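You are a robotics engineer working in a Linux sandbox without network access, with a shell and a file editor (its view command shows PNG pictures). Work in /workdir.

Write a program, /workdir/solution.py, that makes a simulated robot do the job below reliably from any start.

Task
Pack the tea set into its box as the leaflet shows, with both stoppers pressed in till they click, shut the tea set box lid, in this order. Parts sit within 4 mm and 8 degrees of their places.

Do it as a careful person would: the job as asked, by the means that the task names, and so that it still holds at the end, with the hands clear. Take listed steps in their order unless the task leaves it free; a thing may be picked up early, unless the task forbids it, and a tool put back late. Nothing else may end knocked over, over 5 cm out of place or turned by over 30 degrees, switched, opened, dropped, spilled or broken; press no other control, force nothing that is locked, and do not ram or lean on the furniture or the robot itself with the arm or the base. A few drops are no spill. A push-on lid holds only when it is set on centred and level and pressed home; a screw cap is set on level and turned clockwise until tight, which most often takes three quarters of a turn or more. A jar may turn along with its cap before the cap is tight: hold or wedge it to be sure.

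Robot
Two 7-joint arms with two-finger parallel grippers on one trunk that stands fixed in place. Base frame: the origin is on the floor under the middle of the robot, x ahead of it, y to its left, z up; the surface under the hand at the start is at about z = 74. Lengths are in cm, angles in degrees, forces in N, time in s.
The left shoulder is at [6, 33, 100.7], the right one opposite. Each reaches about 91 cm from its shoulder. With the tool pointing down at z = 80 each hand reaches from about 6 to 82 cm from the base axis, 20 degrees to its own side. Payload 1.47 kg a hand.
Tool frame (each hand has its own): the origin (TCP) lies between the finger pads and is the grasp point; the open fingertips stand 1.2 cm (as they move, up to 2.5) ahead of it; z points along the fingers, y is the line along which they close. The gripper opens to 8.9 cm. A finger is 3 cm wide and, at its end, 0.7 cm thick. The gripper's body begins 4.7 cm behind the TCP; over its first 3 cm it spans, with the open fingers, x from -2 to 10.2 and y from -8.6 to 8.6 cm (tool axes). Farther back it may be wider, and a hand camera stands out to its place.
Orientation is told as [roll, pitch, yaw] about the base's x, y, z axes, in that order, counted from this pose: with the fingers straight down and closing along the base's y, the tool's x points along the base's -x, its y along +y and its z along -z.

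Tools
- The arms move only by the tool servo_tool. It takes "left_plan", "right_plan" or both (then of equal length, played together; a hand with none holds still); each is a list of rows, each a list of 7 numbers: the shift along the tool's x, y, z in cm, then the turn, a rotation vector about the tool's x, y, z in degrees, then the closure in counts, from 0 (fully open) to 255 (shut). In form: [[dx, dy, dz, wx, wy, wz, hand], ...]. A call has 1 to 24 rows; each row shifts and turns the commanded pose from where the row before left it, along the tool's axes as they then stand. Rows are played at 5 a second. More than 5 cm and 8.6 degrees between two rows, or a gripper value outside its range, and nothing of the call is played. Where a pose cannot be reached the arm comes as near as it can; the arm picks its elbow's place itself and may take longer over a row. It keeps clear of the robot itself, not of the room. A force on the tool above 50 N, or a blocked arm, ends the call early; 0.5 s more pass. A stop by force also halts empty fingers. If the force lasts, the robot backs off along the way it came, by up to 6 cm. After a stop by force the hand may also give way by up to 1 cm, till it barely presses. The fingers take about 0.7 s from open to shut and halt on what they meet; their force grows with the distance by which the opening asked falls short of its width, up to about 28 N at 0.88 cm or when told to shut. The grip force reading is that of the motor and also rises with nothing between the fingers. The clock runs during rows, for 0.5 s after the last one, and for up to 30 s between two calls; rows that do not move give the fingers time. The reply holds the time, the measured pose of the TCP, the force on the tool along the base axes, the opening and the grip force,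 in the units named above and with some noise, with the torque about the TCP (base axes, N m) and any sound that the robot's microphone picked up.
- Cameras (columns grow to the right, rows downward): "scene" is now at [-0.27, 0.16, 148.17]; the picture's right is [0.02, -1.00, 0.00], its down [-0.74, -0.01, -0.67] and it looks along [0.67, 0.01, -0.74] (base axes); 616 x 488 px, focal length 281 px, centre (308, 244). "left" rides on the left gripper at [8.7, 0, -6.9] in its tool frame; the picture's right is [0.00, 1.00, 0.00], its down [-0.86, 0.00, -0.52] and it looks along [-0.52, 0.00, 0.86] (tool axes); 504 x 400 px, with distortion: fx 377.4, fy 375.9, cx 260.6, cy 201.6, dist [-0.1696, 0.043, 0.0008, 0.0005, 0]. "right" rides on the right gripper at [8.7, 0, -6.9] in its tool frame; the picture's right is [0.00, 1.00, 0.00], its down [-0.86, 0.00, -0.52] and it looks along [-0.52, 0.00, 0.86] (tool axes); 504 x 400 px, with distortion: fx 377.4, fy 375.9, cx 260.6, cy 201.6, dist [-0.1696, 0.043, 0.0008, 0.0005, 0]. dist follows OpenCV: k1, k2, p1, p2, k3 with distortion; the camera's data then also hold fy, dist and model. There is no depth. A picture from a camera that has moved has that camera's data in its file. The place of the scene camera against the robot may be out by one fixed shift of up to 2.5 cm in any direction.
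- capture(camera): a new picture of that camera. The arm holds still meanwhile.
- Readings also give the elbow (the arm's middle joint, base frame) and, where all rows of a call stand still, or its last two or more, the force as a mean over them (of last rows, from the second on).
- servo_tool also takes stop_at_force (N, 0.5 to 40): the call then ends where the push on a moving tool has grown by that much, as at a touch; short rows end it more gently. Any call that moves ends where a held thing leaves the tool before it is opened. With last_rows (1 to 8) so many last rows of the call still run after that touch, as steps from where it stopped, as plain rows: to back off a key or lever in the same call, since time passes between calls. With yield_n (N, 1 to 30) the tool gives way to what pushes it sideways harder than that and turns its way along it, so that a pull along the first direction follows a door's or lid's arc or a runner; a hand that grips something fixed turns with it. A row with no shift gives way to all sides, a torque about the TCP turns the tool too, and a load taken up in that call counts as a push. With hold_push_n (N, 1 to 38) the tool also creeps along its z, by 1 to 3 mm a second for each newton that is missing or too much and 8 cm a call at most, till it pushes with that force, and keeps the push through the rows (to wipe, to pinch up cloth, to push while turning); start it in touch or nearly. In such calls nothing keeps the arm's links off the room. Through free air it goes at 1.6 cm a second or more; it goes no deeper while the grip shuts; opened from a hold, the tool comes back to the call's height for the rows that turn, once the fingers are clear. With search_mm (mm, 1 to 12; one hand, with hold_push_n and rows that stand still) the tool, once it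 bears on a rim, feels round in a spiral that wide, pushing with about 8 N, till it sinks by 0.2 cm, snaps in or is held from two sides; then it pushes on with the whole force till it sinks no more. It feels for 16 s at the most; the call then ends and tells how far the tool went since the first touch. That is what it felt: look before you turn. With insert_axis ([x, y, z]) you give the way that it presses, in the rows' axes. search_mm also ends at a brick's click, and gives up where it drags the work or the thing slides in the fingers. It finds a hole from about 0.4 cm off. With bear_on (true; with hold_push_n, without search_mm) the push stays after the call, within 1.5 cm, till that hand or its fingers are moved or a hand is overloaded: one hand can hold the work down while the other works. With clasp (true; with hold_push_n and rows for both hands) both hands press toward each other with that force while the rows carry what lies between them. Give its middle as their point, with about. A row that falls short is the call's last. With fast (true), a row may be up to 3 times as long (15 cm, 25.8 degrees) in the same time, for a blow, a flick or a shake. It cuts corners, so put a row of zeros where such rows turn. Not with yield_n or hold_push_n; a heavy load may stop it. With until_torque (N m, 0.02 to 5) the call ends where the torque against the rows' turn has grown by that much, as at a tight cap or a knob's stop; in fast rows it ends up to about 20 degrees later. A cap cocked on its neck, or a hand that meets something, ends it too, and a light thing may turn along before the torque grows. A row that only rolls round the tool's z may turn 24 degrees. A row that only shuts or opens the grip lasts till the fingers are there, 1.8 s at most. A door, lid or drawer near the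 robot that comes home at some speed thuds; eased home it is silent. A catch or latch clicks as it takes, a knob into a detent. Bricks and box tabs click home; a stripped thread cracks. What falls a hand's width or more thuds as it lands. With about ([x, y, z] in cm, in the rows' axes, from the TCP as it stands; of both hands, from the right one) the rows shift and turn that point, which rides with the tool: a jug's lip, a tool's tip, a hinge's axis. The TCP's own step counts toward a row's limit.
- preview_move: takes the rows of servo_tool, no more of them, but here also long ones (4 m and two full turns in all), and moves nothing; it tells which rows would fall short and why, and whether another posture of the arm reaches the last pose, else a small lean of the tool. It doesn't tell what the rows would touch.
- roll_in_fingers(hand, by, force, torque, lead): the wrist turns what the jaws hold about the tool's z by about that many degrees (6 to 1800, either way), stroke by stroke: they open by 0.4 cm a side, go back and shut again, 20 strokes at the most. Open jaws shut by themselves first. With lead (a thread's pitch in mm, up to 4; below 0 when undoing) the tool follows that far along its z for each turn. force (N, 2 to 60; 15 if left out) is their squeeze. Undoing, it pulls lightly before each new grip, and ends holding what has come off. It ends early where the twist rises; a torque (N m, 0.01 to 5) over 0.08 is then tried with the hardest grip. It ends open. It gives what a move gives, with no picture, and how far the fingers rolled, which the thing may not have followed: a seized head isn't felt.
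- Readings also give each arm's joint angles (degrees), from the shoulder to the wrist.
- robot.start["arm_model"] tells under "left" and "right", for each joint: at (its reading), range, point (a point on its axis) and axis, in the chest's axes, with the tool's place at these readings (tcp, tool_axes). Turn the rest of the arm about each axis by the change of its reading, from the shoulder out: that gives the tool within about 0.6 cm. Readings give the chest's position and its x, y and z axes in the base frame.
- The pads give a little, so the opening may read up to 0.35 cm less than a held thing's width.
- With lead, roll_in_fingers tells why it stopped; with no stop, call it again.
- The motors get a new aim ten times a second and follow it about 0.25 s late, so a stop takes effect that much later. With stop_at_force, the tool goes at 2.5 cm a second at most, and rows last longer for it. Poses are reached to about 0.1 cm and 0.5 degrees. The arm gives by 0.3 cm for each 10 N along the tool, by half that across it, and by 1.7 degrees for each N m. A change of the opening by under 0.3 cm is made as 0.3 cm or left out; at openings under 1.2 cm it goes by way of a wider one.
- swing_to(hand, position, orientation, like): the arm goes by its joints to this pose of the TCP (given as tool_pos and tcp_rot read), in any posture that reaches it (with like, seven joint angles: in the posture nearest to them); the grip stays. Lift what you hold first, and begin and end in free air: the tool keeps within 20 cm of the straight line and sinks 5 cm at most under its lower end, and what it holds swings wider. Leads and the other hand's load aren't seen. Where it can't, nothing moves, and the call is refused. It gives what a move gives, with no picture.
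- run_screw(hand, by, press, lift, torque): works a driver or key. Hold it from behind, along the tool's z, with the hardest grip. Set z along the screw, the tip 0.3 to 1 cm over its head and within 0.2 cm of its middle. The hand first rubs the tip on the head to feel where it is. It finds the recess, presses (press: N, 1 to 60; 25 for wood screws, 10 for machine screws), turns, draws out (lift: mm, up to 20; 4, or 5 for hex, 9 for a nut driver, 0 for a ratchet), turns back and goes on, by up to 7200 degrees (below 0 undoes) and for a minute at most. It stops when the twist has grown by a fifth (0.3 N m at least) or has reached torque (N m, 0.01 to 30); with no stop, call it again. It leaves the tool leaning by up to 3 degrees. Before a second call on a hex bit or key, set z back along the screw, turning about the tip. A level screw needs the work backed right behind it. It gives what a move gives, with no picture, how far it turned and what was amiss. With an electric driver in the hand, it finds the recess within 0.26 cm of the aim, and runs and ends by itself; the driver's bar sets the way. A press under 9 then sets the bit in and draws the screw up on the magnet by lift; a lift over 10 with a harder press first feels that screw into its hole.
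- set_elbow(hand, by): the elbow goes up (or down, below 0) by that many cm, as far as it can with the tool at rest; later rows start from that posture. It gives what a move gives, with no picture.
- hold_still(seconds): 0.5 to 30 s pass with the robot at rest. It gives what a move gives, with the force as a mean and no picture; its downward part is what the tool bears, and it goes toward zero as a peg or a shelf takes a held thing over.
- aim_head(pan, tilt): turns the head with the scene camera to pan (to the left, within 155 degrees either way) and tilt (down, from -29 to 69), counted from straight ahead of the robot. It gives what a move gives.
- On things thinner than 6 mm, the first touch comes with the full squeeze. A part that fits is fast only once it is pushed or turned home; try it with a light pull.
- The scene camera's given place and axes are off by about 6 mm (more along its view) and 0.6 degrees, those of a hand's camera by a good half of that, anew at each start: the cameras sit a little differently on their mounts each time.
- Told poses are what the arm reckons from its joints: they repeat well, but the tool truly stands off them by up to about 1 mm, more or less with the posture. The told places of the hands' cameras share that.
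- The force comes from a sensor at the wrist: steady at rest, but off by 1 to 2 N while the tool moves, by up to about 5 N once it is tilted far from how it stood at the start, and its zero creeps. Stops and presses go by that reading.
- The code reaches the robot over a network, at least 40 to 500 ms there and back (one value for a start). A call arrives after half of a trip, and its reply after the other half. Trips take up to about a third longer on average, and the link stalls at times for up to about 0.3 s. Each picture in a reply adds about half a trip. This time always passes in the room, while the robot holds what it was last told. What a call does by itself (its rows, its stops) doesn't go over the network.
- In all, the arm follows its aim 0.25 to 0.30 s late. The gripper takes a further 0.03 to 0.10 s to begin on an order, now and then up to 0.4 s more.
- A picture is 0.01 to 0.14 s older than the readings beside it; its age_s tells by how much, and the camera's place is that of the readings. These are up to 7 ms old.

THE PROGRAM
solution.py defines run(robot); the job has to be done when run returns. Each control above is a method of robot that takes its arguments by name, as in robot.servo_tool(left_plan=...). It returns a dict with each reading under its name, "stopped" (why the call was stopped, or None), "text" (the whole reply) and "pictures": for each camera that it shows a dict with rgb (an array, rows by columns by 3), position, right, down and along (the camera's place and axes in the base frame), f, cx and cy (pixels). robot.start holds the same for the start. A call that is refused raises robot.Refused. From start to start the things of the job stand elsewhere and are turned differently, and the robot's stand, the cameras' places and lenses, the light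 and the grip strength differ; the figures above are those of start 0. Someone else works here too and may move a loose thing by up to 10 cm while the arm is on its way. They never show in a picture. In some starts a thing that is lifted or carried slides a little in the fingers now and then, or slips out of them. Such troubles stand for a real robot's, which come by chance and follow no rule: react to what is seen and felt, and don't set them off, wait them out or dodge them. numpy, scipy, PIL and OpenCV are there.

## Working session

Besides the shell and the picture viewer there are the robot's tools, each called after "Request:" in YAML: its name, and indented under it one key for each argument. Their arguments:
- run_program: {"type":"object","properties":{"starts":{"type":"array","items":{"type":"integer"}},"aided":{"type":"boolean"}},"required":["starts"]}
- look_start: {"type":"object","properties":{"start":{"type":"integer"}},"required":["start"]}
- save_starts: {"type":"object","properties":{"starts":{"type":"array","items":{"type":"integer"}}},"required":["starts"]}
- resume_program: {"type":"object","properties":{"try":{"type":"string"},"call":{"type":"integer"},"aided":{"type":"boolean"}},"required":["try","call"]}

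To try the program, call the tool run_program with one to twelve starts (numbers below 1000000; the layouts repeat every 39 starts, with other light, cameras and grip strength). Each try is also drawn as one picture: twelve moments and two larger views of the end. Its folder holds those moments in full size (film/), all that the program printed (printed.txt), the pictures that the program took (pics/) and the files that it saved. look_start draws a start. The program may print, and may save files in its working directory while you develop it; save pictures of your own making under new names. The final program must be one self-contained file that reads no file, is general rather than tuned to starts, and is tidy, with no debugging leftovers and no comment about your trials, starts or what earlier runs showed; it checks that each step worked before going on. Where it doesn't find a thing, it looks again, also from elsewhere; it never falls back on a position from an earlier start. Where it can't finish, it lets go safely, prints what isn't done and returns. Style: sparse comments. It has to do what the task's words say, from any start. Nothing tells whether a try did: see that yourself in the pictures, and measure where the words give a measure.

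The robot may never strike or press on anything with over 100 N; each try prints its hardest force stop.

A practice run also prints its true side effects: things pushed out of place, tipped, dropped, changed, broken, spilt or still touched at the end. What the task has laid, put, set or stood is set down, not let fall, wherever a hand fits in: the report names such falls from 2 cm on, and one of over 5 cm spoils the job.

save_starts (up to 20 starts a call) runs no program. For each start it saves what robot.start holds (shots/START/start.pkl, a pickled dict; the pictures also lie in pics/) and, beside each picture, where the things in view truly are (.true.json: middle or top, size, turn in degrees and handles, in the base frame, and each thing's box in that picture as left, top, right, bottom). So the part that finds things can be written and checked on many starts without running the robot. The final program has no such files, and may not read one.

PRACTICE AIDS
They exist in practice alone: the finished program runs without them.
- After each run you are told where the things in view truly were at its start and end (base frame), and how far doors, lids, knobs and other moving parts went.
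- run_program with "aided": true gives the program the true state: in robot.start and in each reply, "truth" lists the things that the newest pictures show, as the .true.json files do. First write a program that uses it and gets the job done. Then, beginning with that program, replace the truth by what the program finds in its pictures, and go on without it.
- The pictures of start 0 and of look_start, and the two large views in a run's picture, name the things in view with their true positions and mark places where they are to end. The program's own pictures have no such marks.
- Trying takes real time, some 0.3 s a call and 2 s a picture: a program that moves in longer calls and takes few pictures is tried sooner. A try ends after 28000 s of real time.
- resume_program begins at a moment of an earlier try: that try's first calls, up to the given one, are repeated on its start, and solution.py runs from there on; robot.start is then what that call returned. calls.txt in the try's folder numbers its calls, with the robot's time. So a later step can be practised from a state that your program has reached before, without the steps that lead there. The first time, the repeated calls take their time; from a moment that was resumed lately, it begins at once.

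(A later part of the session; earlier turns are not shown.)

```bash
cd /workdir/dev; sh tr.sh 066_start213 285 306 220; echo; sh tr.sh 066_start210 296 316 220; cat trace.py
```

```text
285 453 r pack>take>line 7 [56.15 -37.34 77.42] [0.2 11.9 -156.3] F [-0.4 -0.3 0.] o 4.32 0.1 
286 454 r pack>take>grip 1 [56.14 -37.34 77.44] [0.2 11.9 -156.3] F [0. -0.3 0.3] o 3.0 23.7 
287 456 r pack>take>line 5 [56.24 -37.41 81.43] [0.2 11.9 -156.3] F [-0.4 -0.4 -0.2] o 3.0 23.9 
288 458 r go>swing_along>swing 0 [64.55 -5.87 83.53] [0.2 12.1 -80.2] F [-0.1 -0.3 -0.6] o 3.0 24.1 
289 460 r go>swing_along>swing 0 [68.22 7.23 84.15] [0.1 12.1 -87.7] F [0. -0.4 -0.2] o 3.0 23.8 
290 PIC 58 right sight_load>look>look
 sight_load scoop agree 0.93 d [-0.07 0.03 -0.07] rot [-0.01 0.02 -0.]
 <genexpr> scoop agree 0.95 d [-0.04 0.02 -0.02] rot [0. 0.18 0.3]
 <genexpr> scoop agree 1.00 d [0.02 -0.01 -0.] rot [0. -0.07 0.24]
 <genexpr> scoop agree 0.95 d [-0.05 0.02 0.22] rot [0. -0.15 0.24]
 <genexpr> scoop agree 0.87 d [-0.06 0.01 0.42] rot [-0. 0.26 -0.01]
 <genexpr> scoop agree 0.62 d [-0.01 -0.01 0.07] rot [-0.01 0.15 -1.67]
 settle box agree 0.99 d [0.01 -0.01 0.02] rot [0. 0. 0.08]
291 461 r put>align>line 4 [68.23 7.14 81.38] [0.1 12.1 -87.6] F [-0.2 -0.4 -0.3] o 3.0 24.0 
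292 463 r put>feel_down>line 5 [68.19 7.21 80.49] [0.1 12.1 -87.7] F [-0.3 -0.3 -0.2] o 3.0 23.8 
 ## feel_down (None, (-0.0))
293 464 r put>press_home>line 3 [68.24 7.21 80.25] [0.1 12.1 -87.7] F [-0.3 -0.5 0.] o 3.0 23.4 STOP row 3 (right hand): the force on the tool changed by as much as was asked; the 
294 465 r release>let_go>grip 1 [68.24 7.2 80.24] [0.1 12.1 -87.7] F [-0.3 -0.5 0.1] o 4.2 0.0 
295 467 r release>let_go>line 5 [68.23 7.21 84.25] [0.1 12.1 -87.7] F [-0.4 -0.6 0.1] o 4.2 0.0 
296 PIC 59 right sits_well>look>look
 settle box agree 0.98 d [0. -0.01 -0.01] rot [0. 0. -0.]
 measure scoop agree 1.00 d [-0.07 0. -0.03] rot [0.24 0.05 0.15]
 measure scoop agree 0.96 d [-0.04 0.06 0.1] rot [0.04 -1.58 0.63]
 measure scoop agree 0.98 d [-0.06 0.05 0.23] rot [0.15 0.49 0.03]
 measure scoop agree 1.00 d [-0.09 0.08 0.11] rot [0.14 2.02 -0.49]
 measure scoop agree 1.00 d [-0.1 0. 0.05] rot [-0.02 1.2 0.93]
 measure scoop agree 1.00 d [-0.07 0. -0.03] rot [0.3 0.04 0.16]
 measure scoop agree 1.00 d [-0.06 0.01 -0.03] rot [0.31 0.09 -0.86]
 measure scoop agree 0.89 d [0.02 -0.07 -0.] rot [0.05 0.48 0.48]
 measure scoop agree 1.00 d [-0.08 -0.09 0.05] rot [0.15 1.41 -0.09]
 measure scoop agree 0.85 d [-0.04 -0.06 -0.03] rot [0.38 0.26 -0.31]
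297 469 r go>swing_along>swing 0 [65.02 -13.43 96.51] [0. -1.1 -129.] F [-0.4 -0.6 0.] o 4.2 0.0 
298 470 r go>swing_along>swing 0 [50.42 -30.94 104.11] [0.1 -14.2 -171.] F [-0.5 -0.5 -0.3] o 4.2 0.1 
299 472 r go>swing_along>swing 0 [27.95 -47.99 112.01] [0. 9.9 170.2] F [0. -0.3 0.] o 4.2 0.0 
300 476 l go>swing_along>swing 0 [68.47 6.59 87.68] [0. -0.1 103.] F [0.7 0. -0.2] o 2.32 0.1 
301 478 l travel>go>grip 1 [68.46 6.52 87.65] [0. -0.1 103.] F [0.7 0. -0.1] o 8.88 0.0 
302 PIC 60 left close_up>look>look
 settle box agree 0.98 d [0. -0. -0.] rot [0. 0. -0.]
 settle box agree 0.99 d [-0.02 -0.05 0.01] rot [0. 0. -0.28]
 measure scoop agree 0.99 d [-0.06 -0.02 -0.01] rot [-0.8 -0.61 0.18]
 measure scoop agree 0.73 d [-0.01 0.06 0.07] rot [-0.26 -2.01 0.58]
 measure scoop agree 0.85 d [-0.07 0.08 0.1] rot [-0.38 1.87 0.43]
 measure scoop agree 0.79 d [-0.03 0.07 -0.01] rot [-0.28 -1.04 -0.25]
 measure scoop agree 0.99 d [-0.1 -0. 0.07] rot [-0.56 1.58 0.88]
 measure scoop agree 0.98 d [-0.04 -0.02 -0.01] rot [-0.96 -0.59 0.19]
 measure scoop agree 0.99 d [-0.05 -0.02 -0.01] rot [-1.06 -0.48 -0.81]
 measure scoop agree 0.74 d [0.03 -0.06 -0.03] rot [-0.59 -0.22 0.2]
 measure scoop agree 0.99 d [-0.1 -0.09 0.1] rot [-0.25 1.91 -0.1]
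 measure scoop agree 0.69 d [-0.08 -0.04 -0.01] rot [-0.08 0.63 0.17]
 ## sits_well ('scoop', False, ([-0.1 , 0.01, 0.1 , -0.25, 1.91, -0.1]), ('true', [-0.04, 0.08, -0.08], 'yaw', 0, 'tilt', 0, 'box', [0.08, -0.03]))
!! Setback: the scoop does not sit well
303 480 l travel>go>grip 1 [68.47 6.51 87.66] [0. -0.1 103.] F [0.6 -0.1 0.] o 4.2 0.0 
304 481 l go>swing_along>swing 0 [68.16 8.02 84.4] [-0.1 12.1 92.] F [0.5 -0.2 0.1] o 4.2 0.1 
305 PIC 61 left reach_for>look>look
 settle box agree 0.98 d [-0.04 0.03 0.01] rot [0. 0. 0.01]
 measure scoop agree 0.98 d [-0.01 0.01 -0.01] rot [-0.21 -0.74 0.25]
 measure scoop agree 0.89 d [0.01 0.07 0.] rot [-0.04 -1.47 0.66]
 measure scoop agree 0.85 d [-0.02 0.06 0.01] rot [0.01 -0.78 -0.11]
 measure scoop agree 0.91 d [-0.04 0.08 0.01] rot [0.05 0.41 -0.35]
 measure scoop agree 0.98 d [0.01 0.01 -0.] rot [0.02 -2.16 0.86]
 measure scoop agree 0.98 d [0. 0. -0.01] rot [-0.3 -0.79 0.25]
 measure scoop agree 0.98 d [0. 0. -0.01] rot [-0.21 -0.45 -0.67]
 measure scoop agree 0.93 d [-0. -0.06 0.] rot [0.1 0.63 0.78]
 measure scoop agree 0.76 d [0.04 -0.02 0.01] rot [0.22 -0.66 0.42]
 measure scoop agree 0.85 d [0.05 -0.03 0.] rot [0.2 -1.52 -0.23]
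 ## reach_for ('scoop', ([68.15, 7.7 , 76.93]), -88, 'left', ([68.16, 7.85, 80.45, -87.77, 24.]), ([68.13, 7.76, 80.35, -87.91, 24.]), (0.0), ('true', [0.09, 0.14, -0.17], 'yaw', 0, 'tilt', 0, 'box', [0.05, -0.07]))
306 483 l take>align>line 4 [68.14 7.95 83.43] [-0.1 24.1 92.1] F [1.1 -0.1 0.1] o 4.2 0.0 

296 PIC 55 left sight_load>look>look
 sight_load pot lid agree 0.87 d [-0.06 -0.1 0.] rot [-0.09 1.42 -0.]
 <genexpr> pot lid agree 0.71 d [-0.02 -0.03 0.01] rot [-0.01 -0.07 0.11]
 <genexpr> pot lid agree 0.91 d [-0.02 -0.03 -0.] rot [-0.01 0.13 -0.04]
 <genexpr> pot lid agree 0.65 d [-0. 0.01 -0.01] rot [0.01 -0. -0.09]
 <genexpr> pot lid agree 0.61 d [0.01 0. 0.02] rot [0. -0.2 0.02]
 <genexpr> pot lid agree 0.67 d [0. 0.04 0.03] rot [0.06 0.23 0.33]
 settle box agree 0.92 d [0.37 0.38 0.] rot [0. 0. 0.34]
297 449 l put>align>line 4 [69.05 17.63 84.33] [0.1 1.3 -118.8] F [0.3 0.1 0.1] o 1.27 27.6 
298 451 l put>feel_down>line 7 [69.07 17.62 83.03] [0.1 1.4 -118.8] F [0.2 -0.2 -0.4] o 1.27 27.7 
 ## feel_down (None, (0.08))
299 452 l put>press_home>line 3 [69.11 17.63 82.84] [0.1 1.4 -118.8] F [0.1 -0.3 -0.3] o 1.27 27.9 
300 453 l release>let_go>grip 1 [69.11 17.62 82.85] [0.1 1.4 -118.8] F [0.1 -0.1 -0.2] o 2.33 0.0 
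301 456 l release>let_go>line 5 [69.14 17.64 86.85] [0.1 1.3 -118.8] F [0.1 -0.1 -0.5] o 2.33 0.0 
302 PIC 56 left sits_well>look>look
 settle box agree 0.95 d [-0.08 -0.13 0.01] rot [0. 0. -0.06]
 measure pot lid agree 1.00 d [0.23 0.16 0.1] rot [-0.31 1.68 0.]
 ## sits_well ('pot lid', True, ([0.23, 0.16, 0.1 , -0.28, 1.69, 2.48]), ('true', [0.21, 0.15, -0.04], 'yaw', 1, 'tilt', 0, 'box', [-0.15, -0.14]))
303 458 l go>swing_along>swing 0 [33.79 -17.29 82.23] [-0.2 24.2 180.] F [-0.2 -0.5 0.1] o 2.33 0.1 
304 460 l travel>go>grip 1 [33.82 -17.29 82.24] [-0.2 24.1 -180.] F [-0.3 -0.4 -0.2] o 4.31 0.0 
305 PIC 57 left reach_for>look>look
 judge [('lid rest', 0.98, 1.0, [0.14, 0.19])]
 ## reach_for ('lid rest', ([34.44, -17.14, 74.]), 0, 'left', ([33.99, -17.14, 78.27, 0. , 24.]), ([83.62, 10.75, 80.49, 1.06, 24.]), (0.0), ('true', [-0.14, -0.06, 0.01], 'yaw', 0, 'tilt', 0, 'box', [-0.15, -0.14]))
306 461 l take>align>line 2 [34. -17.09 81.2] [-0.2 24.1 -180.] F [-0.2 -0.5 -0.3] o 4.31 0.0 
307 463 l pack>take>line 7 [34.02 -17.17 78.27] [-0.2 24.2 -180.] F [0.3 -0.7 -0.1] o 4.31 0.1 
308 464 l pack>take>grip 1 [34.02 -17.15 78.24] [-0.2 24.2 -180.] F [0.2 -0.4 0.1] o 2.11 0.1 
309 465 l pack>take>grip 1 [34.01 -17.14 78.24] [-0.2 24.2 -180.] F [0.6 -0.5 0.2] o 4.31 0.0 
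310 467 l take>give_way>line 6 [33.99 -17.18 82.24] [0. 24.2 -179.9] F [0. -0.5 -0.1] o 4.31 0.0 
!! Setback: the fingers missed the lid rest
311 469 l go>swing_along>swing 0 [41.54 -18.25 90.96] [-0.3 15. -123.6] F [0.3 -0.1 0.] o 4.31 0.0 
312 470 l travel>go>grip 1 [41.51 -18.27 90.96] [-0.3 15. -123.6] F [0.1 -0.2 -0.3] o 8.87 0.0 
313 PIC 58 left <genexpr>>survey>look>look
 ## note missing tea pet | extra 
314 472 l travel>go>grip 1 [41.51 -18.27 90.97] [-0.3 15. -123.6] F [0.3 -0.1 0.] o 4.31 0.0 
315 474 l go>swing_along>swing 0 [39.8 -17.79 82.23] [0. 24.2 -179.8] F [0.2 -0.6 0.2] o 4.31 0.1 
316 PIC 59 left reach_for>look>look
 judge [('lid rest', 1.0, 1.0, [-0.12, 0.03])]
 ## reach_for ('lid rest', ([40.14, -17.77, 74.]), 0, 'left', ([39.7 , -17.77, 78.27, -0. , 24.]), ([83.62, 10.75, 80.49, 1.06, 24.]), (0.0), ('true', [-0.04, -0.03, 0.01], 'yaw', 0, 'tilt', 0, 'box', [-0.15, -0.14]))


# ---- development tracing
import pickle, traceback, sys, time
_LOG, _PICS, _TXT = [], [], []
np.set_printoptions(precision=2, suppress=True, linewidth=200)
def _say(*a): _TXT.append(' '.join(str(x) for x in a))
def _elbow(h, out):
    a = copy.copy(next(a for a in _P.arms if a.side == h)); a.reading = out
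    return np.round(out[h + '_elbow'] - a.chain.forward(a.chain.solve(a.state[None])[0])[2][0, 3]).astype(int)
class _Robot:
    def __init__(s, r): s.r, s.start, s.Refused, s.n, s.clock, s.truth = r, r.start, r.Refused, 0, 0, []
    def __getattr__(s, name):
        def call(**k):
            try: out = getattr(s.r, name)(**k)
            except s.Refused as e: _say('   REFUSED', name, str(e)[:80]); raise
            s.n += 1; s.clock = out.get('clock', s.clock)
            who = [f.name for f in traceback.extract_stack()[:-1] if f.name not in ('w', '<module>', 'run', 'work', 'play', 'follow', '_run0') and 'solution' in f.filename][-4:]
            if len(_PICS) >= _LIMIT['pics']: raise _Abort
            if name == 'capture':
                p = dict(out['pictures'][k['camera']]); p['rgb'] = cv2.imencode('.png', p['rgb'])[1]
                arm = next((a for a in _P.arms if a.side == k['camera']), None); s.truth = out.get('truth', [])
                _PICS.append(dict(n=s.n, who=who, pic=p, side=k['camera'], truth=s.truth, tool=arm and arm.pose, opening=arm and float(arm.read('opening')), eye=arm and arm.eye.copy(), balance=arm and arm.balance.copy(),
                                  box=_P.world.box.copy(), angle=_P.world.angle, load=arm and arm.load and (arm.load.kind.name, arm.load.pose.copy()), parts=[(q.kind.name, q.pose.copy(), q.seat and SEATS.index(q.seat)) for q in _P.world.parts]))
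                _say(s.n, 'PIC', len(_PICS) - 1, k['camera'], '>'.join(who))
            else:
                h = k.get('hand') or ('left' if 'left_plan' in k else 'right')
                heard = [l for l in out['text'].splitlines() if l.startswith('heard')]
                _say(s.n, '%.0f' % s.clock, h[0], '>'.join(who), len(k.get(h + '_plan', [])), np.array(out[h + '_tool_pos']), np.array(out[h + '_tcp_rot']), 'F', np.array(out[h + '_wrist_force']), 'o', out[h + '_opening'], out[h + '_grip_force'], 'J', np.round(out[h + '_joint angles']).astype(int), 'M', np.array(out[h + '_moment']), *heard, (out['stopped'] or '')[:90])
            return out
        return call
def _wrap(name):
    f = globals()[name]
    def w(view, *a, **k):
        r = f(view, *a, **k)
        caller = sys._getframe(1).f_code.co_name
        if caller not in ('fit_part', 'judge', 'find_pockets', 'turn_of', 'any_way_up'):
            T0 = a[1] if name != 'find_pockets' else a[0]; B = k.get('axes', a[5] if len(a) > 5 else None); B = T0 if B is None else B
            _say('   ', caller, getattr(a[0], 'name', 'box'), 'agree %.2f' % r[1], 'd', twist(inverse(B) @ r[0] @ inverse(T0) @ B)[:3], 'rot', B[:3, :3].T @ Rotation.from_matrix(r[0][:3, :3] @ T0[:3, :3].T).as_rotvec(degrees=True))
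        return r
    globals()[name] = w
for _n in ('fit', 'fit_part', 'find_pockets'): _wrap(_n)
_judge = judge
def judge(view, guesses):
    o = _judge(view, guesses)
    if sys._getframe(1).f_code.co_name == 'inspect': _say('    judge', [(v.kind.name, round(float(v.score), 2), round(float(v.shown), 2), (v.pose - guesses[0][1])[:2, 3].round(2).tolist()) for v in o])
    return o
_print = print
class _Abort(BaseException): pass
_LIMIT = dict(pics=150, prints=10)
_NP = [0]
def print(*a):
    if sys.exc_info()[0] not in (None, Mishap): _say(traceback.format_exc()); _print('BUG', traceback.format_exc()[-250:])
    _say('!!', *a); _print('[%d]' % _P.robot.n, *a); _NP[0] += 1
    if _NP[0] == _LIMIT['prints']: _LIMIT['pics'] = 0; raise _Abort
def _true(part):
    tr = _P.robot.truth; box = [t for t in tr if t['name'] == 'tea set box']; key = part.kind.name.split()[-1]
    ts = [t for t in tr if t['name'].endswith(key)]
    if not ts: return None
    t = min(ts, key=lambda t: norm(np.array(t['centre']) - apply(part.pose, (0, 0, part.kind.height / 2))))
    ref = _P.world.seat_pose(part.seat) if part.seat else part.pose
    be = np.r_[np.array(box[0]['centre'][:2]) - _P.world.box[:2, 3], 0] if box else np.zeros(3)
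    d = (np.array(t['centre']) - be * bool(part.seat) - apply(ref, (-0.75 * (part.kind is POT), 0, part.kind.height / 2))) @ ref[:3, :3]
    return None if norm(d) > 3 else ('true', d.round(2).tolist(), 'yaw', round(wrap(t['yaw'] - yaw_of(ref), part.kind.period or 1e-9)), 'tilt', t.get('tilt'), 'box', be[:2].round(2).tolist())
def _meth(cls, name, show):
    f = getattr(cls, name)
    def w(self, *a, **k):
        r = f(self, *a, **k); _say('  ##', name, show(self, a, r)); return r
    setattr(cls, name, w)
_meth(Packer, 'calibrate', lambda s, a, r: (a[0].eye, a[0].balance, s.world.box[:3, 3], round(yaw_of(s.world.box), 2)))
_meth(World, 'note', lambda s, a, r: 'missing ' + ','.join(k.name for k in s.missing().elements()) + ' | extra ' + ','.join(k.name for k in (Counter(p.kind for p in s.parts) - Counter(q.kind for q in SEATS)).elements()))
_meth(Packer, 'reach_for', lambda s, a, r: (a[0].kind.name, a[0].at, round(yaw_of(a[0].pose)), r.arm.side, r.take, r.put, r.short, _true(a[0])))
_meth(Packer, 'feel_down', lambda s, a, r: (r, round(a[0].state[2] - a[1][2], 2)))
_meth(Packer, 'check_box', lambda s, a, r: (s.world.angle, s.world.box[:2, 3], yaw_of(s.world.box)))
_meth(Packer, 'seek', lambda s, a, r: (a[1].kind.name, a[1].at, [(t['name'], t['centre'], t.get('tilt')) for t in s.robot.truth if t.get('tilt', 0) > 3 or norm(np.array(t['centre'][:2]) - a[1].at[:2]) < 6]))
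_meth(World, 'fit_fallen', lambda s, a, r: 'any_way_up %s %s match %.2f lean %.0f dir %.0f %s from %s views %d' % (a[1].name, s.on_table(a[2]), r[1], lean_of(r[0]), bearing(r[0][:3, 2]), apply(r[0], UP * a[1].height / 2), a[2], len(a[0])))
_meth(Packer, 'sits_well', lambda s, a, r: (a[1].kind.name, bool(r), twist(inverse(s.world.seat_pose(a[1].seat)) @ a[1].pose), _true(a[1])))
_Packer = Packer
def Packer(robot):
    global _P
    _P = _Packer(robot); return _P
_run0 = run
def run(robot):
    t0 = time.process_time()
    try: _run0(_Robot(robot))
    except _Abort: _print('aborted')
    except Exception: _print(traceback.format_exc()[-350:]); _say(traceback.format_exc())
    finally:
        open('trace.txt', 'w').write('\n'.join(_TXT)); pickle.dump(_PICS, open('pics.pkl', 'wb'))
        np.savez_compressed('map.npz', seen=_P.world.seen, bare=_P.world.bare, clutter=_P.world.clutter)
        _print('calls', _P.robot.n, 'pics', len(_PICS), 'cpu %.0f' % (time.process_time() - t0))
_fl = follow_lid
def follow_lid(view, box, angle, span):
    r = _fl(view, box, angle, span); _say('  ## follow_lid', angle, r, box[:2, 3], round(yaw_of(box), 1)); return r
_rec = _Packer.recover
def _recover(self, arm):
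    try: return _rec(self, arm)
    except Exception as e:
        _say('!! in recover', traceback.format_exc()[-600:]); _print('in recover:', repr(e)[:100]); raise
_Packer.recover = _recover
```

```bash
cd /workdir/runs; for f in $(grep -l "sits_well ('scoop', False" 0[4-6]*/trace.txt); do echo "== $f"; grep -B10 "sits_well ('scoop', False" $f | grep -E "measure scoop|sits_well \(" | sed -E 's/ +/ /g; s/measure scoop agree//; s/d \[[^]]*\] rot//' | tr '\n' ';' | cut -c1-520; echo; done; grep -h "sits_well ('scoop'" 0[4-6]*/trace.txt | wc -l
```

```text
== 046_start4/trace.txt
  1.00  [-0.03 -1.74 0.04]; ## sits_well ('scoop', False, array([-0.01, 0.02, 0.12, -0.03, -1.74, 0.04]), ('true', [0.11, 0.01, 0.33], 'yaw', -1, 'tilt', 3, 'box', [0.02, -0.01]));

== 048_start133/trace.txt
  0.98  [-0.13 0.32 0.01];  0.97  [-1.54 0.18 -0.05]; ## sits_well ('scoop', False, array([ 0.04, -0.06, 0.04, -1.54, 0.18, -0.05]), ('true', [0.1, -0.0, -0.13], 'yaw', 0, 'tilt', 0, 'box', [0.04, -0.08]));

== 048_start137/trace.txt
  1.00  [-0.05 -0.02 -0.07];  0.93  [ 1.68 0.17 -0.04]; ## sits_well ('scoop', False, array([ 0.04, 0.06, -0.02, 1.68, 0.17, -0.04]), ('true', [-0.02, 0.05, -0.07], 'yaw', 0, 'tilt', 0, 'box', [0.11, 0.03]));

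== 050_start150/trace.txt
  1.00  [-0.12 0.08 -0.01];  0.91  [-0.89 2.59 0.28]; ## sits_well ('scoop', False, array([-0.07, 0.06, 0.27, -0.89, 2.59, 0.28]), ('true', [0.11, 0.05, -0.07], 'yaw', 0, 'tilt', 0, 'box', [0.08, -0.03]));

== 053_start178/trace.txt
  0.66  [-0.01 6.32 1.09];  0.98  [-0.71 -0.25 0.95];  0.98  [-0.82 -0.23 -0.05];  0.96  [-0.75 -0.22 -1.03];  0.66  [ 0.09 -3.36 -0.45];  0.88  [ 1.09 -0.44 -0.1 ];  0.64  [-0.62 1.59 0.5 ];  0.99  [0.02 0.44 0.95];  1.00  [-0.13 0.37 -0.03];  0.93  [-0.27 0.24 -0.96]; ## sits_well ('scoop', False, array([-0.21, 0.1 , -0.54, -0.13, 0.37, -0.03]), ('true', [-0.04, -0.11, -0.08], 'yaw', 0, 'tilt', 0, 'box', [0.09, -0.1]));  0.96  [ 0.11 -0.78 -0.31];  0.96  [ 0.02 -0.89 0.68];  0.96  [ 0.04 -0.8 -0.31];  0.97  [ 0.0

== 057_start191/trace.txt
  0.98  [ 0.12 -1.77 0.31];  0.70  [0.2 7.05 0.22];  0.77  [-0.16 0.52 -0.01];  0.73  [ 0.01 -3.36 -0.49];  0.67  [-0.22 0.7 0. ];  0.97  [ 0.11 -1.58 0.29];  0.91  [-0.11 2.4 -0.33];  0.97  [-0.01 -1.07 1.27];  0.97  [-0.07 -1.28 0.29];  0.97  [-0.08 -1.26 -0.7 ]; ## sits_well ('scoop', False, array([-0.03, 0.09, 0.18, 0.12, -1.77, 0.31]), ('true', [-0.15, 0.11, -0.08], 'yaw', 0, 'tilt', 0, 'box', [-0.03, -0.05]));

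== 060_start204/trace.txt
  0.98  [-0.8 -0.14 0.06];  0.96  [-1.26 0.01 1.08];  0.96  [-1.06 -0.3 0.08];  0.96  [-1.06 -0.24 -0.92];  0.92  [-0.16 2.57 0.68];  0.97  [-0.4 -2. 0.33];  0.97  [-0.63 -1.81 -0.59];  0.70  [ 0.46 -5.32 0.09];  0.99  [1.51 0.72 0.01];  0.57  [0.25 2.79 0.41]; ## sits_well ('scoop', False, array([-0.09, 0.16, -0.54, 1.51, 0.72, 0.01]), ('true', [-0.03, -0.05, -0.1], 'yaw', 0, 'tilt', 0, 'box', [0.04, -0.09]));  0.72  [ 1.28 -2.21 0.06];  0.93  [ 1.7 -3.19 1.07];  0.87  [ 1.15 -3.21 0.06];  0.62  [-0.04 1.69 -0.63]

== 065_start203/trace.txt
  0.99  [-1.39 -0.25 -0.15];  0.99  [-1.74 -0.33 0.83];  0.99  [-1.65 -0.2 -0.16];  0.99  [-1.79 -0.31 -1.16];  0.98  [-1.5 -0.16 0.81];  0.99  [-1.61 -0.27 -0.15];  1.00  [-0.47 -2.42 -0.87];  0.68  [ 0.46 -6.49 0.01];  0.67  [0.06 5.93 0.7 ];  0.67  [0.05 2.65 0.23]; ## sits_well ('scoop', False, array([ 0.09, -0.02, 0.1 , -0.45, -2.43, 0.13]), ('true', [0.16, 0.02, -0.09], 'yaw', 0, 'tilt', 0, 'box', [0.0, -0.1]));

== 066_start213/trace.txt
  0.99  [-0.8 -0.61 0.18];  0.73  [-0.26 -2.01 0.58];  0.85  [-0.38 1.87 0.43];  0.79  [-0.28 -1.04 -0.25];  0.99  [-0.56 1.58 0.88];  0.98  [-0.96 -0.59 0.19];  0.99  [-1.06 -0.48 -0.81];  0.74  [-0.59 -0.22 0.2 ];  0.99  [-0.25 1.91 -0.1 ];  0.69  [-0.08 0.63 0.17]; ## sits_well ('scoop', False, array([-0.1 , 0.01, 0.1 , -0.25, 1.91, -0.1 ]), ('true', [-0.04, 0.08, -0.08], 'yaw', 0, 'tilt', 0, 'box', [0.08, -0.03]));

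116
```

```bash
cd /workdir/dev; sh tr.sh 065_start203 140 165 220; echo; sh tr.sh 065_start202 112 128 220
```

```text
140 228 r go>swing_along>swing 0 [27.93 -47.97 112.] [-0.1 9.9 169.9] F [-0.4 0.3 0.7] o 8.85 0.1 
141 231 l go>swing_along>swing 0 [56.64 32.43 81.28] [0.3 -0.2 110.2] F [0.4 0.2 -0.3] o 6.61 0.1 
142 232 l travel>go>grip 1 [56.66 32.45 81.32] [0.2 -0.1 110.3] F [0.5 0.3 -0.1] o 8.4 0.1 
143 PIC 29 left reach_for>look>look
 judge [('pot', 0.86, 1.0, [0.19, -0.1])]
 ## reach_for ('pot', ([56.8 , 32.31, 74.]), -99, 'left', ([56.8 , 32.31, 77.3 , -69.07, 0.]), ([57.44, 4.7 , 78.07, 36.46, 0.]), (1.2), ('true', [-0.15, -0.04, 0.02], 'yaw', 0, 'tilt', 0, 'box', [0.0, -0.08]))
144 234 l take>align>line 3 [56.8 32.32 80.3] [0.1 -0.1 110.8] F [0.5 -0.1 0.1] o 8.4 0.0 
145 236 l pack>take>line 8 [56.84 32.33 77.29] [0.1 0. 110.8] F [0.4 0.2 0.1] o 8.4 0.1 
146 237 l pack>take>grip 1 [56.84 32.34 77.31] [0. 0. 110.8] F [0.6 0.3 0.2] o 7.18 25.2 
147 239 l pack>take>line 5 [56.78 32.33 81.33] [0.1 0. 110.8] F [0.4 0. -1.4] o 7.18 25.0 
148 240 l go>swing_along>swing 0 [61.94 47.22 93.59] [-0.2 0.2 86.5] F [0.5 -0.1 -0.9] o 7.18 25.0 
149 242 l go>swing_along>swing 0 [46.62 8.14 115.26] [0. -0.1 72.] F [0.5 -0.1 -1.2] o 7.18 25.7 
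150 244 l go>swing_along>swing 0 [57.34 5.19 92.25] [0.2 0. 88.1] F [0.3 0.1 -1.5] o 7.18 25.9 
151 247 l go>swing_along>swing 0 [57.45 4.71 82.09] [0.1 -0.2 -143.9] F [0.3 0.3 -1.2] o 7.18 24.5 
152 PIC 30 left sight_load>look>look
 sight_load pot agree 0.79 d [-0.05 0.02 0.01] rot [-0.07 -0.68 -0.]
 <genexpr> pot agree 0.80 d [-0.03 0.01 0.03] rot [0.11 0.02 -0.37]
 <genexpr> pot agree 0.83 d [0.01 0. 0.01] rot [0.02 0.19 -0.15]
 <genexpr> pot agree 0.62 d [-0.01 -0.04 0.12] rot [-0.07 0.21 0.39]
 <genexpr> pot agree 0.53 d [-0.09 -0.01 -0.] rot [-0.01 -0.53 -0.73]
 <genexpr> pot agree 0.50 d [0.01 -0.03 0.02] rot [-0. 0.28 0.85]
 settle box agree 0.34 d [0.02 0.15 0.02] rot [0. 0. -0.08]
 settle box agree 0.54 d [-0.03 -0.02 -0.03] rot [0. 0. 0.2]
 settle box agree 0.52 d [-0.05 -0.07 0.01] rot [0. 0. -0.06]
!! Setback: the box is not where it was
153 249 l go>swing_along>swing 0 [50.32 5.54 103.84] [0.1 -0.2 -177.3] F [0.8 0.3 -1.] o 7.18 25.2 
154 251 l go>swing_along>swing 0 [27.96 47.97 112.02] [0. 9.7 -170.] F [0.3 -0.3 -1.] o 7.18 24.9 
155 PIC 31 scene recover>check_box>look_from_head
 ## check_box (108, ([61.1 , -0.92]), 6.460155556475329)
156 254 l go>swing_along>swing 0 [56.81 32.26 81.28] [-0.1 0. 110.9] F [0.3 0. -1.1] o 7.18 24.9 
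157 255 l recover>set_down>line 4 [56.84 32.27 78.84] [-0.1 0. 111.] F [0.4 0.2 -1.2] o 7.18 25.2 
158 258 l recover>set_down>line 8 [56.84 32.34 77.35] [-0.1 0. 111.] F [0.3 0.1 -1.5] o 7.18 25.3 
159 259 l release>let_go>grip 1 [56.84 32.34 77.36] [-0.1 0. 111.] F [0.2 0.1 -0.3] o 8.44 0.0 
160 260 l release>let_go>line 5 [56.82 32.36 81.4] [-0.1 0. 111.] F [0.5 0.1 -0.2] o 8.44 0.0 
161 PIC 32 left set_down>look>look
 ## note missing | extra 
162 262 l go>swing_along>swing 0 [56.82 32.26 81.3] [0. 0. 111.] F [0.5 0.3 -0.4] o 8.44 0.1 
163 PIC 33 left reach_for>look>look
 judge [('pot', 0.8, 1.0, [-0.0, 0.0])]
 ## reach_for ('pot', ([56.77, 32.28, 74.]), -99, 'left', ([56.77, 32.28, 77.3 , -68.63, 0.]), ([57.44, 4.7 , 78.07, 36.46, 0.]), (1.2), ('true', [-0.17, -0.11, 0.02], 'yaw', 0, 'tilt', 0, 'box', [0.0, -0.08]))
164 264 l take>align>line 3 [56.81 32.26 80.26] [-0.1 0. 111.5] F [0.4 0.2 -0.1] o 8.44 0.0 
165 266 l pack>take>line 7 [56.7 32.26 77.32] [-0.1 0. 111.5] F [0.3 0. 0.1] o 8.44 0.1 

112 PIC 22 right set_down>look>look
 ## note missing | extra 
113 195 r travel>go>grip 1 [44.97 -23.03 82.95] [0.1 0.1 -178.3] F [-0.1 0.1 -0.3] o 6.29 0.0 
114 197 r go>swing_along>swing 0 [46.94 -20.13 88.27] [0. 11.8 169.8] F [-0.3 0.4 0.1] o 6.29 0.2 
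115 199 r go>swing_along>swing 0 [40.1 15.47 84.31] [0.2 33.4 -157.8] F [-0.4 -0.3 -0.3] o 6.29 0.1 
116 201 r go>swing_along>swing 0 [40.98 25.25 82.65] [0.3 36. -149.8] F [-0.2 -0.5 -0.1] o 6.29 0.0 
117 PIC 23 right reach_for>look>look
 judge [('cup', 1.0, 1.0, [-0.02, -0.16])]
 ## reach_for ('cup', ([41.23, 25.35, 74.]), 0, 'right', ([40.92, 25.17, 78.66, 30. , 36.]), ([37.83, 44.68, 78.66, 61.87, 36.]), (0.0), ('true', [-0.03, 0.05, 0.03], 'yaw', 0, 'tilt', 0, 'box', [0.26, -0.24]))
118 203 r take>align>line 2 [40.94 25.17 81.68] [0.2 36.1 -149.9] F [-0.1 -0.5 -0.6] o 6.29 0.1 
119 205 r stage>take>line 8 [40.92 25.2 78.63] [0.1 36.1 -149.9] F [-0.3 -0.6 -0.4] o 6.29 0.0 
120 206 r stage>take>grip 1 [40.92 25.18 78.61] [0.2 36.1 -149.9] F [-0.2 -0.6 -0.4] o 4.09 0.0 
121 208 r stage>take>grip 1 [40.93 25.18 78.62] [0.1 36.1 -149.9] F [-0.2 -0.5 -0.4] o 6.29 0.0 
122 209 r take>give_way>line 6 [40.94 25.18 82.65] [0.2 36.1 -149.9] F [-0.1 -0.4 -0.4] o 6.29 0.1 
!! Setback: the fingers missed the cup
123 211 r go>swing_along>swing 0 [40.08 15.43 84.3] [0. 33.4 -157.8] F [-0.2 -0.4 -0.2] o 6.29 0.0 
124 212 r go>swing_along>swing 0 [42.23 6.21 89.8] [-0.3 25.8 -170.1] F [-0.4 0.3 0.] o 6.29 0.1 
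125 214 r go>swing_along>swing 0 [38.28 11.2 89.68] [-0.1 28.3 -131.8] F [0.3 -0.7 -0.8] o 6.29 0.1 
126 216 r go>swing_along>swing 0 [36.53 15.22 90.64] [-0.3 31.1 -97.5] F [0.7 -1.5 -1.4] o 6.29 0.0 
127 218 r travel>go>grip 1 [36.53 15.21 90.63] [-0.3 31.1 -97.5] F [0.6 -1.5 -1.2] o 8.87 0.0 
128 PIC 24 right survey>look>look
 ## note missing cup | extra 
```

```bash
cd /workdir; grep -n "def follow_box" -A32 src/c_vision.py; grep -n "def settle" -B2 -A14 src/c_vision.py | head -60; cd dev; cat v1.py | head -30
```

```text
419:def follow_box(view, box):
420-    """The pose of a box that may have been nudged, and the share of its edges that agree."""
421-    def settle(start):
422-        return fit([view], foam_edges, start, (0.3, 0.3, 0.05, 0, 0, 0.3), (0.5, 0.25, 0.12), True)
423-
424-    here = settle(box)
425-    if here[1] > 0.7:
426-        return here
427-    there = settle(search(view, foam_edges(view, box)[::2], box, 3.2, 0.3, range(-9, 10, 3), True))
428-    there = settle(search(view, foam_edges(view, there[0]), there[0], 0.4, 0.15, range(-2, 3), True))
429-    moved = norm(twist(inverse(box) @ there[0]) * [1, 1, 1, 0, 0, 0.3]) > 0.5
430-    return there if there[1] > max(here[1] + 0.15, 0.6 * moved) else here
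431-
432-
433-def follow_lid(view, box, angle, span):
434-    """The angle near this one at which the picture has the edges of the lid's front wall."""
435-    angles = np.arange(angle - span, min(angle + span, LID_OPEN + 4), 0.25)
436-    pixels, normals = on_screen(view, LID_EDGES, np.array([lid_frame(box, a) for a in angles]))
437-    shown = view.sample(pixels, view.covered, 1) < 0.5
438-    score = (crispness(view, pixels, normals, 1.5, 0.25) * shown).sum(1) / np.maximum(shown.sum(1), 20)
439-    best = (score - 0.005 * np.abs(angles - angle)).argmax()
440-    return angles[best] if score[best] > 0.85 else angle
441-
442-
443-def fit_mount(views, boxes):
444-    """How the camera sits on its hand, and the box's pose, from where several views have the box."""
445-    found = [find_edges(view, BOX_EDGES, box, 0.15, True) for view, box in zip(views, boxes)]
446-    start = frame([*boxes[-1][:2, 3], TABLE], yaw_of(boxes[-1]))
447-
448-    def placed(x):
449-        for view in views:
450-            view.mount(x)
451-        return start @ frame((x[6], x[7], 0), x[8])
419-def follow_box(view, box):
420-    """The pose of a box that may have been nudged, and the share of its edges that agree."""
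421:    def settle(start):
422-        return fit([view], foam_edges, start, (0.3, 0.3, 0.05, 0, 0, 0.3), (0.5, 0.25, 0.12), True)
423-
424-    here = settle(box)
425-    if here[1] > 0.7:
426-        return here
427-    there = settle(search(view, foam_edges(view, box)[::2], box, 3.2, 0.3, range(-9, 10, 3), True))
428-    there = settle(search(view, foam_edges(view, there[0]), there[0], 0.4, 0.15, range(-2, 3), True))
429-    moved = norm(twist(inverse(box) @ there[0]) * [1, 1, 1, 0, 0, 0.3]) > 0.5
430-    return there if there[1] > max(here[1] + 0.15, 0.6 * moved) else here
431-
432-
433-def follow_lid(view, box, angle, span):
434-    """The angle near this one at which the picture has the edges of the lid's front wall."""
435-    angles = np.arange(angle - span, min(angle + span, LID_OPEN + 4), 0.25)
from pics import *
import sys
P=pics(sys.argv[1]); k=float(sys.argv[2])
sheet([Canvas(P[int(i)],k).out(i) for i in sys.argv[3:]],3 if k<1.3 else 2)
```

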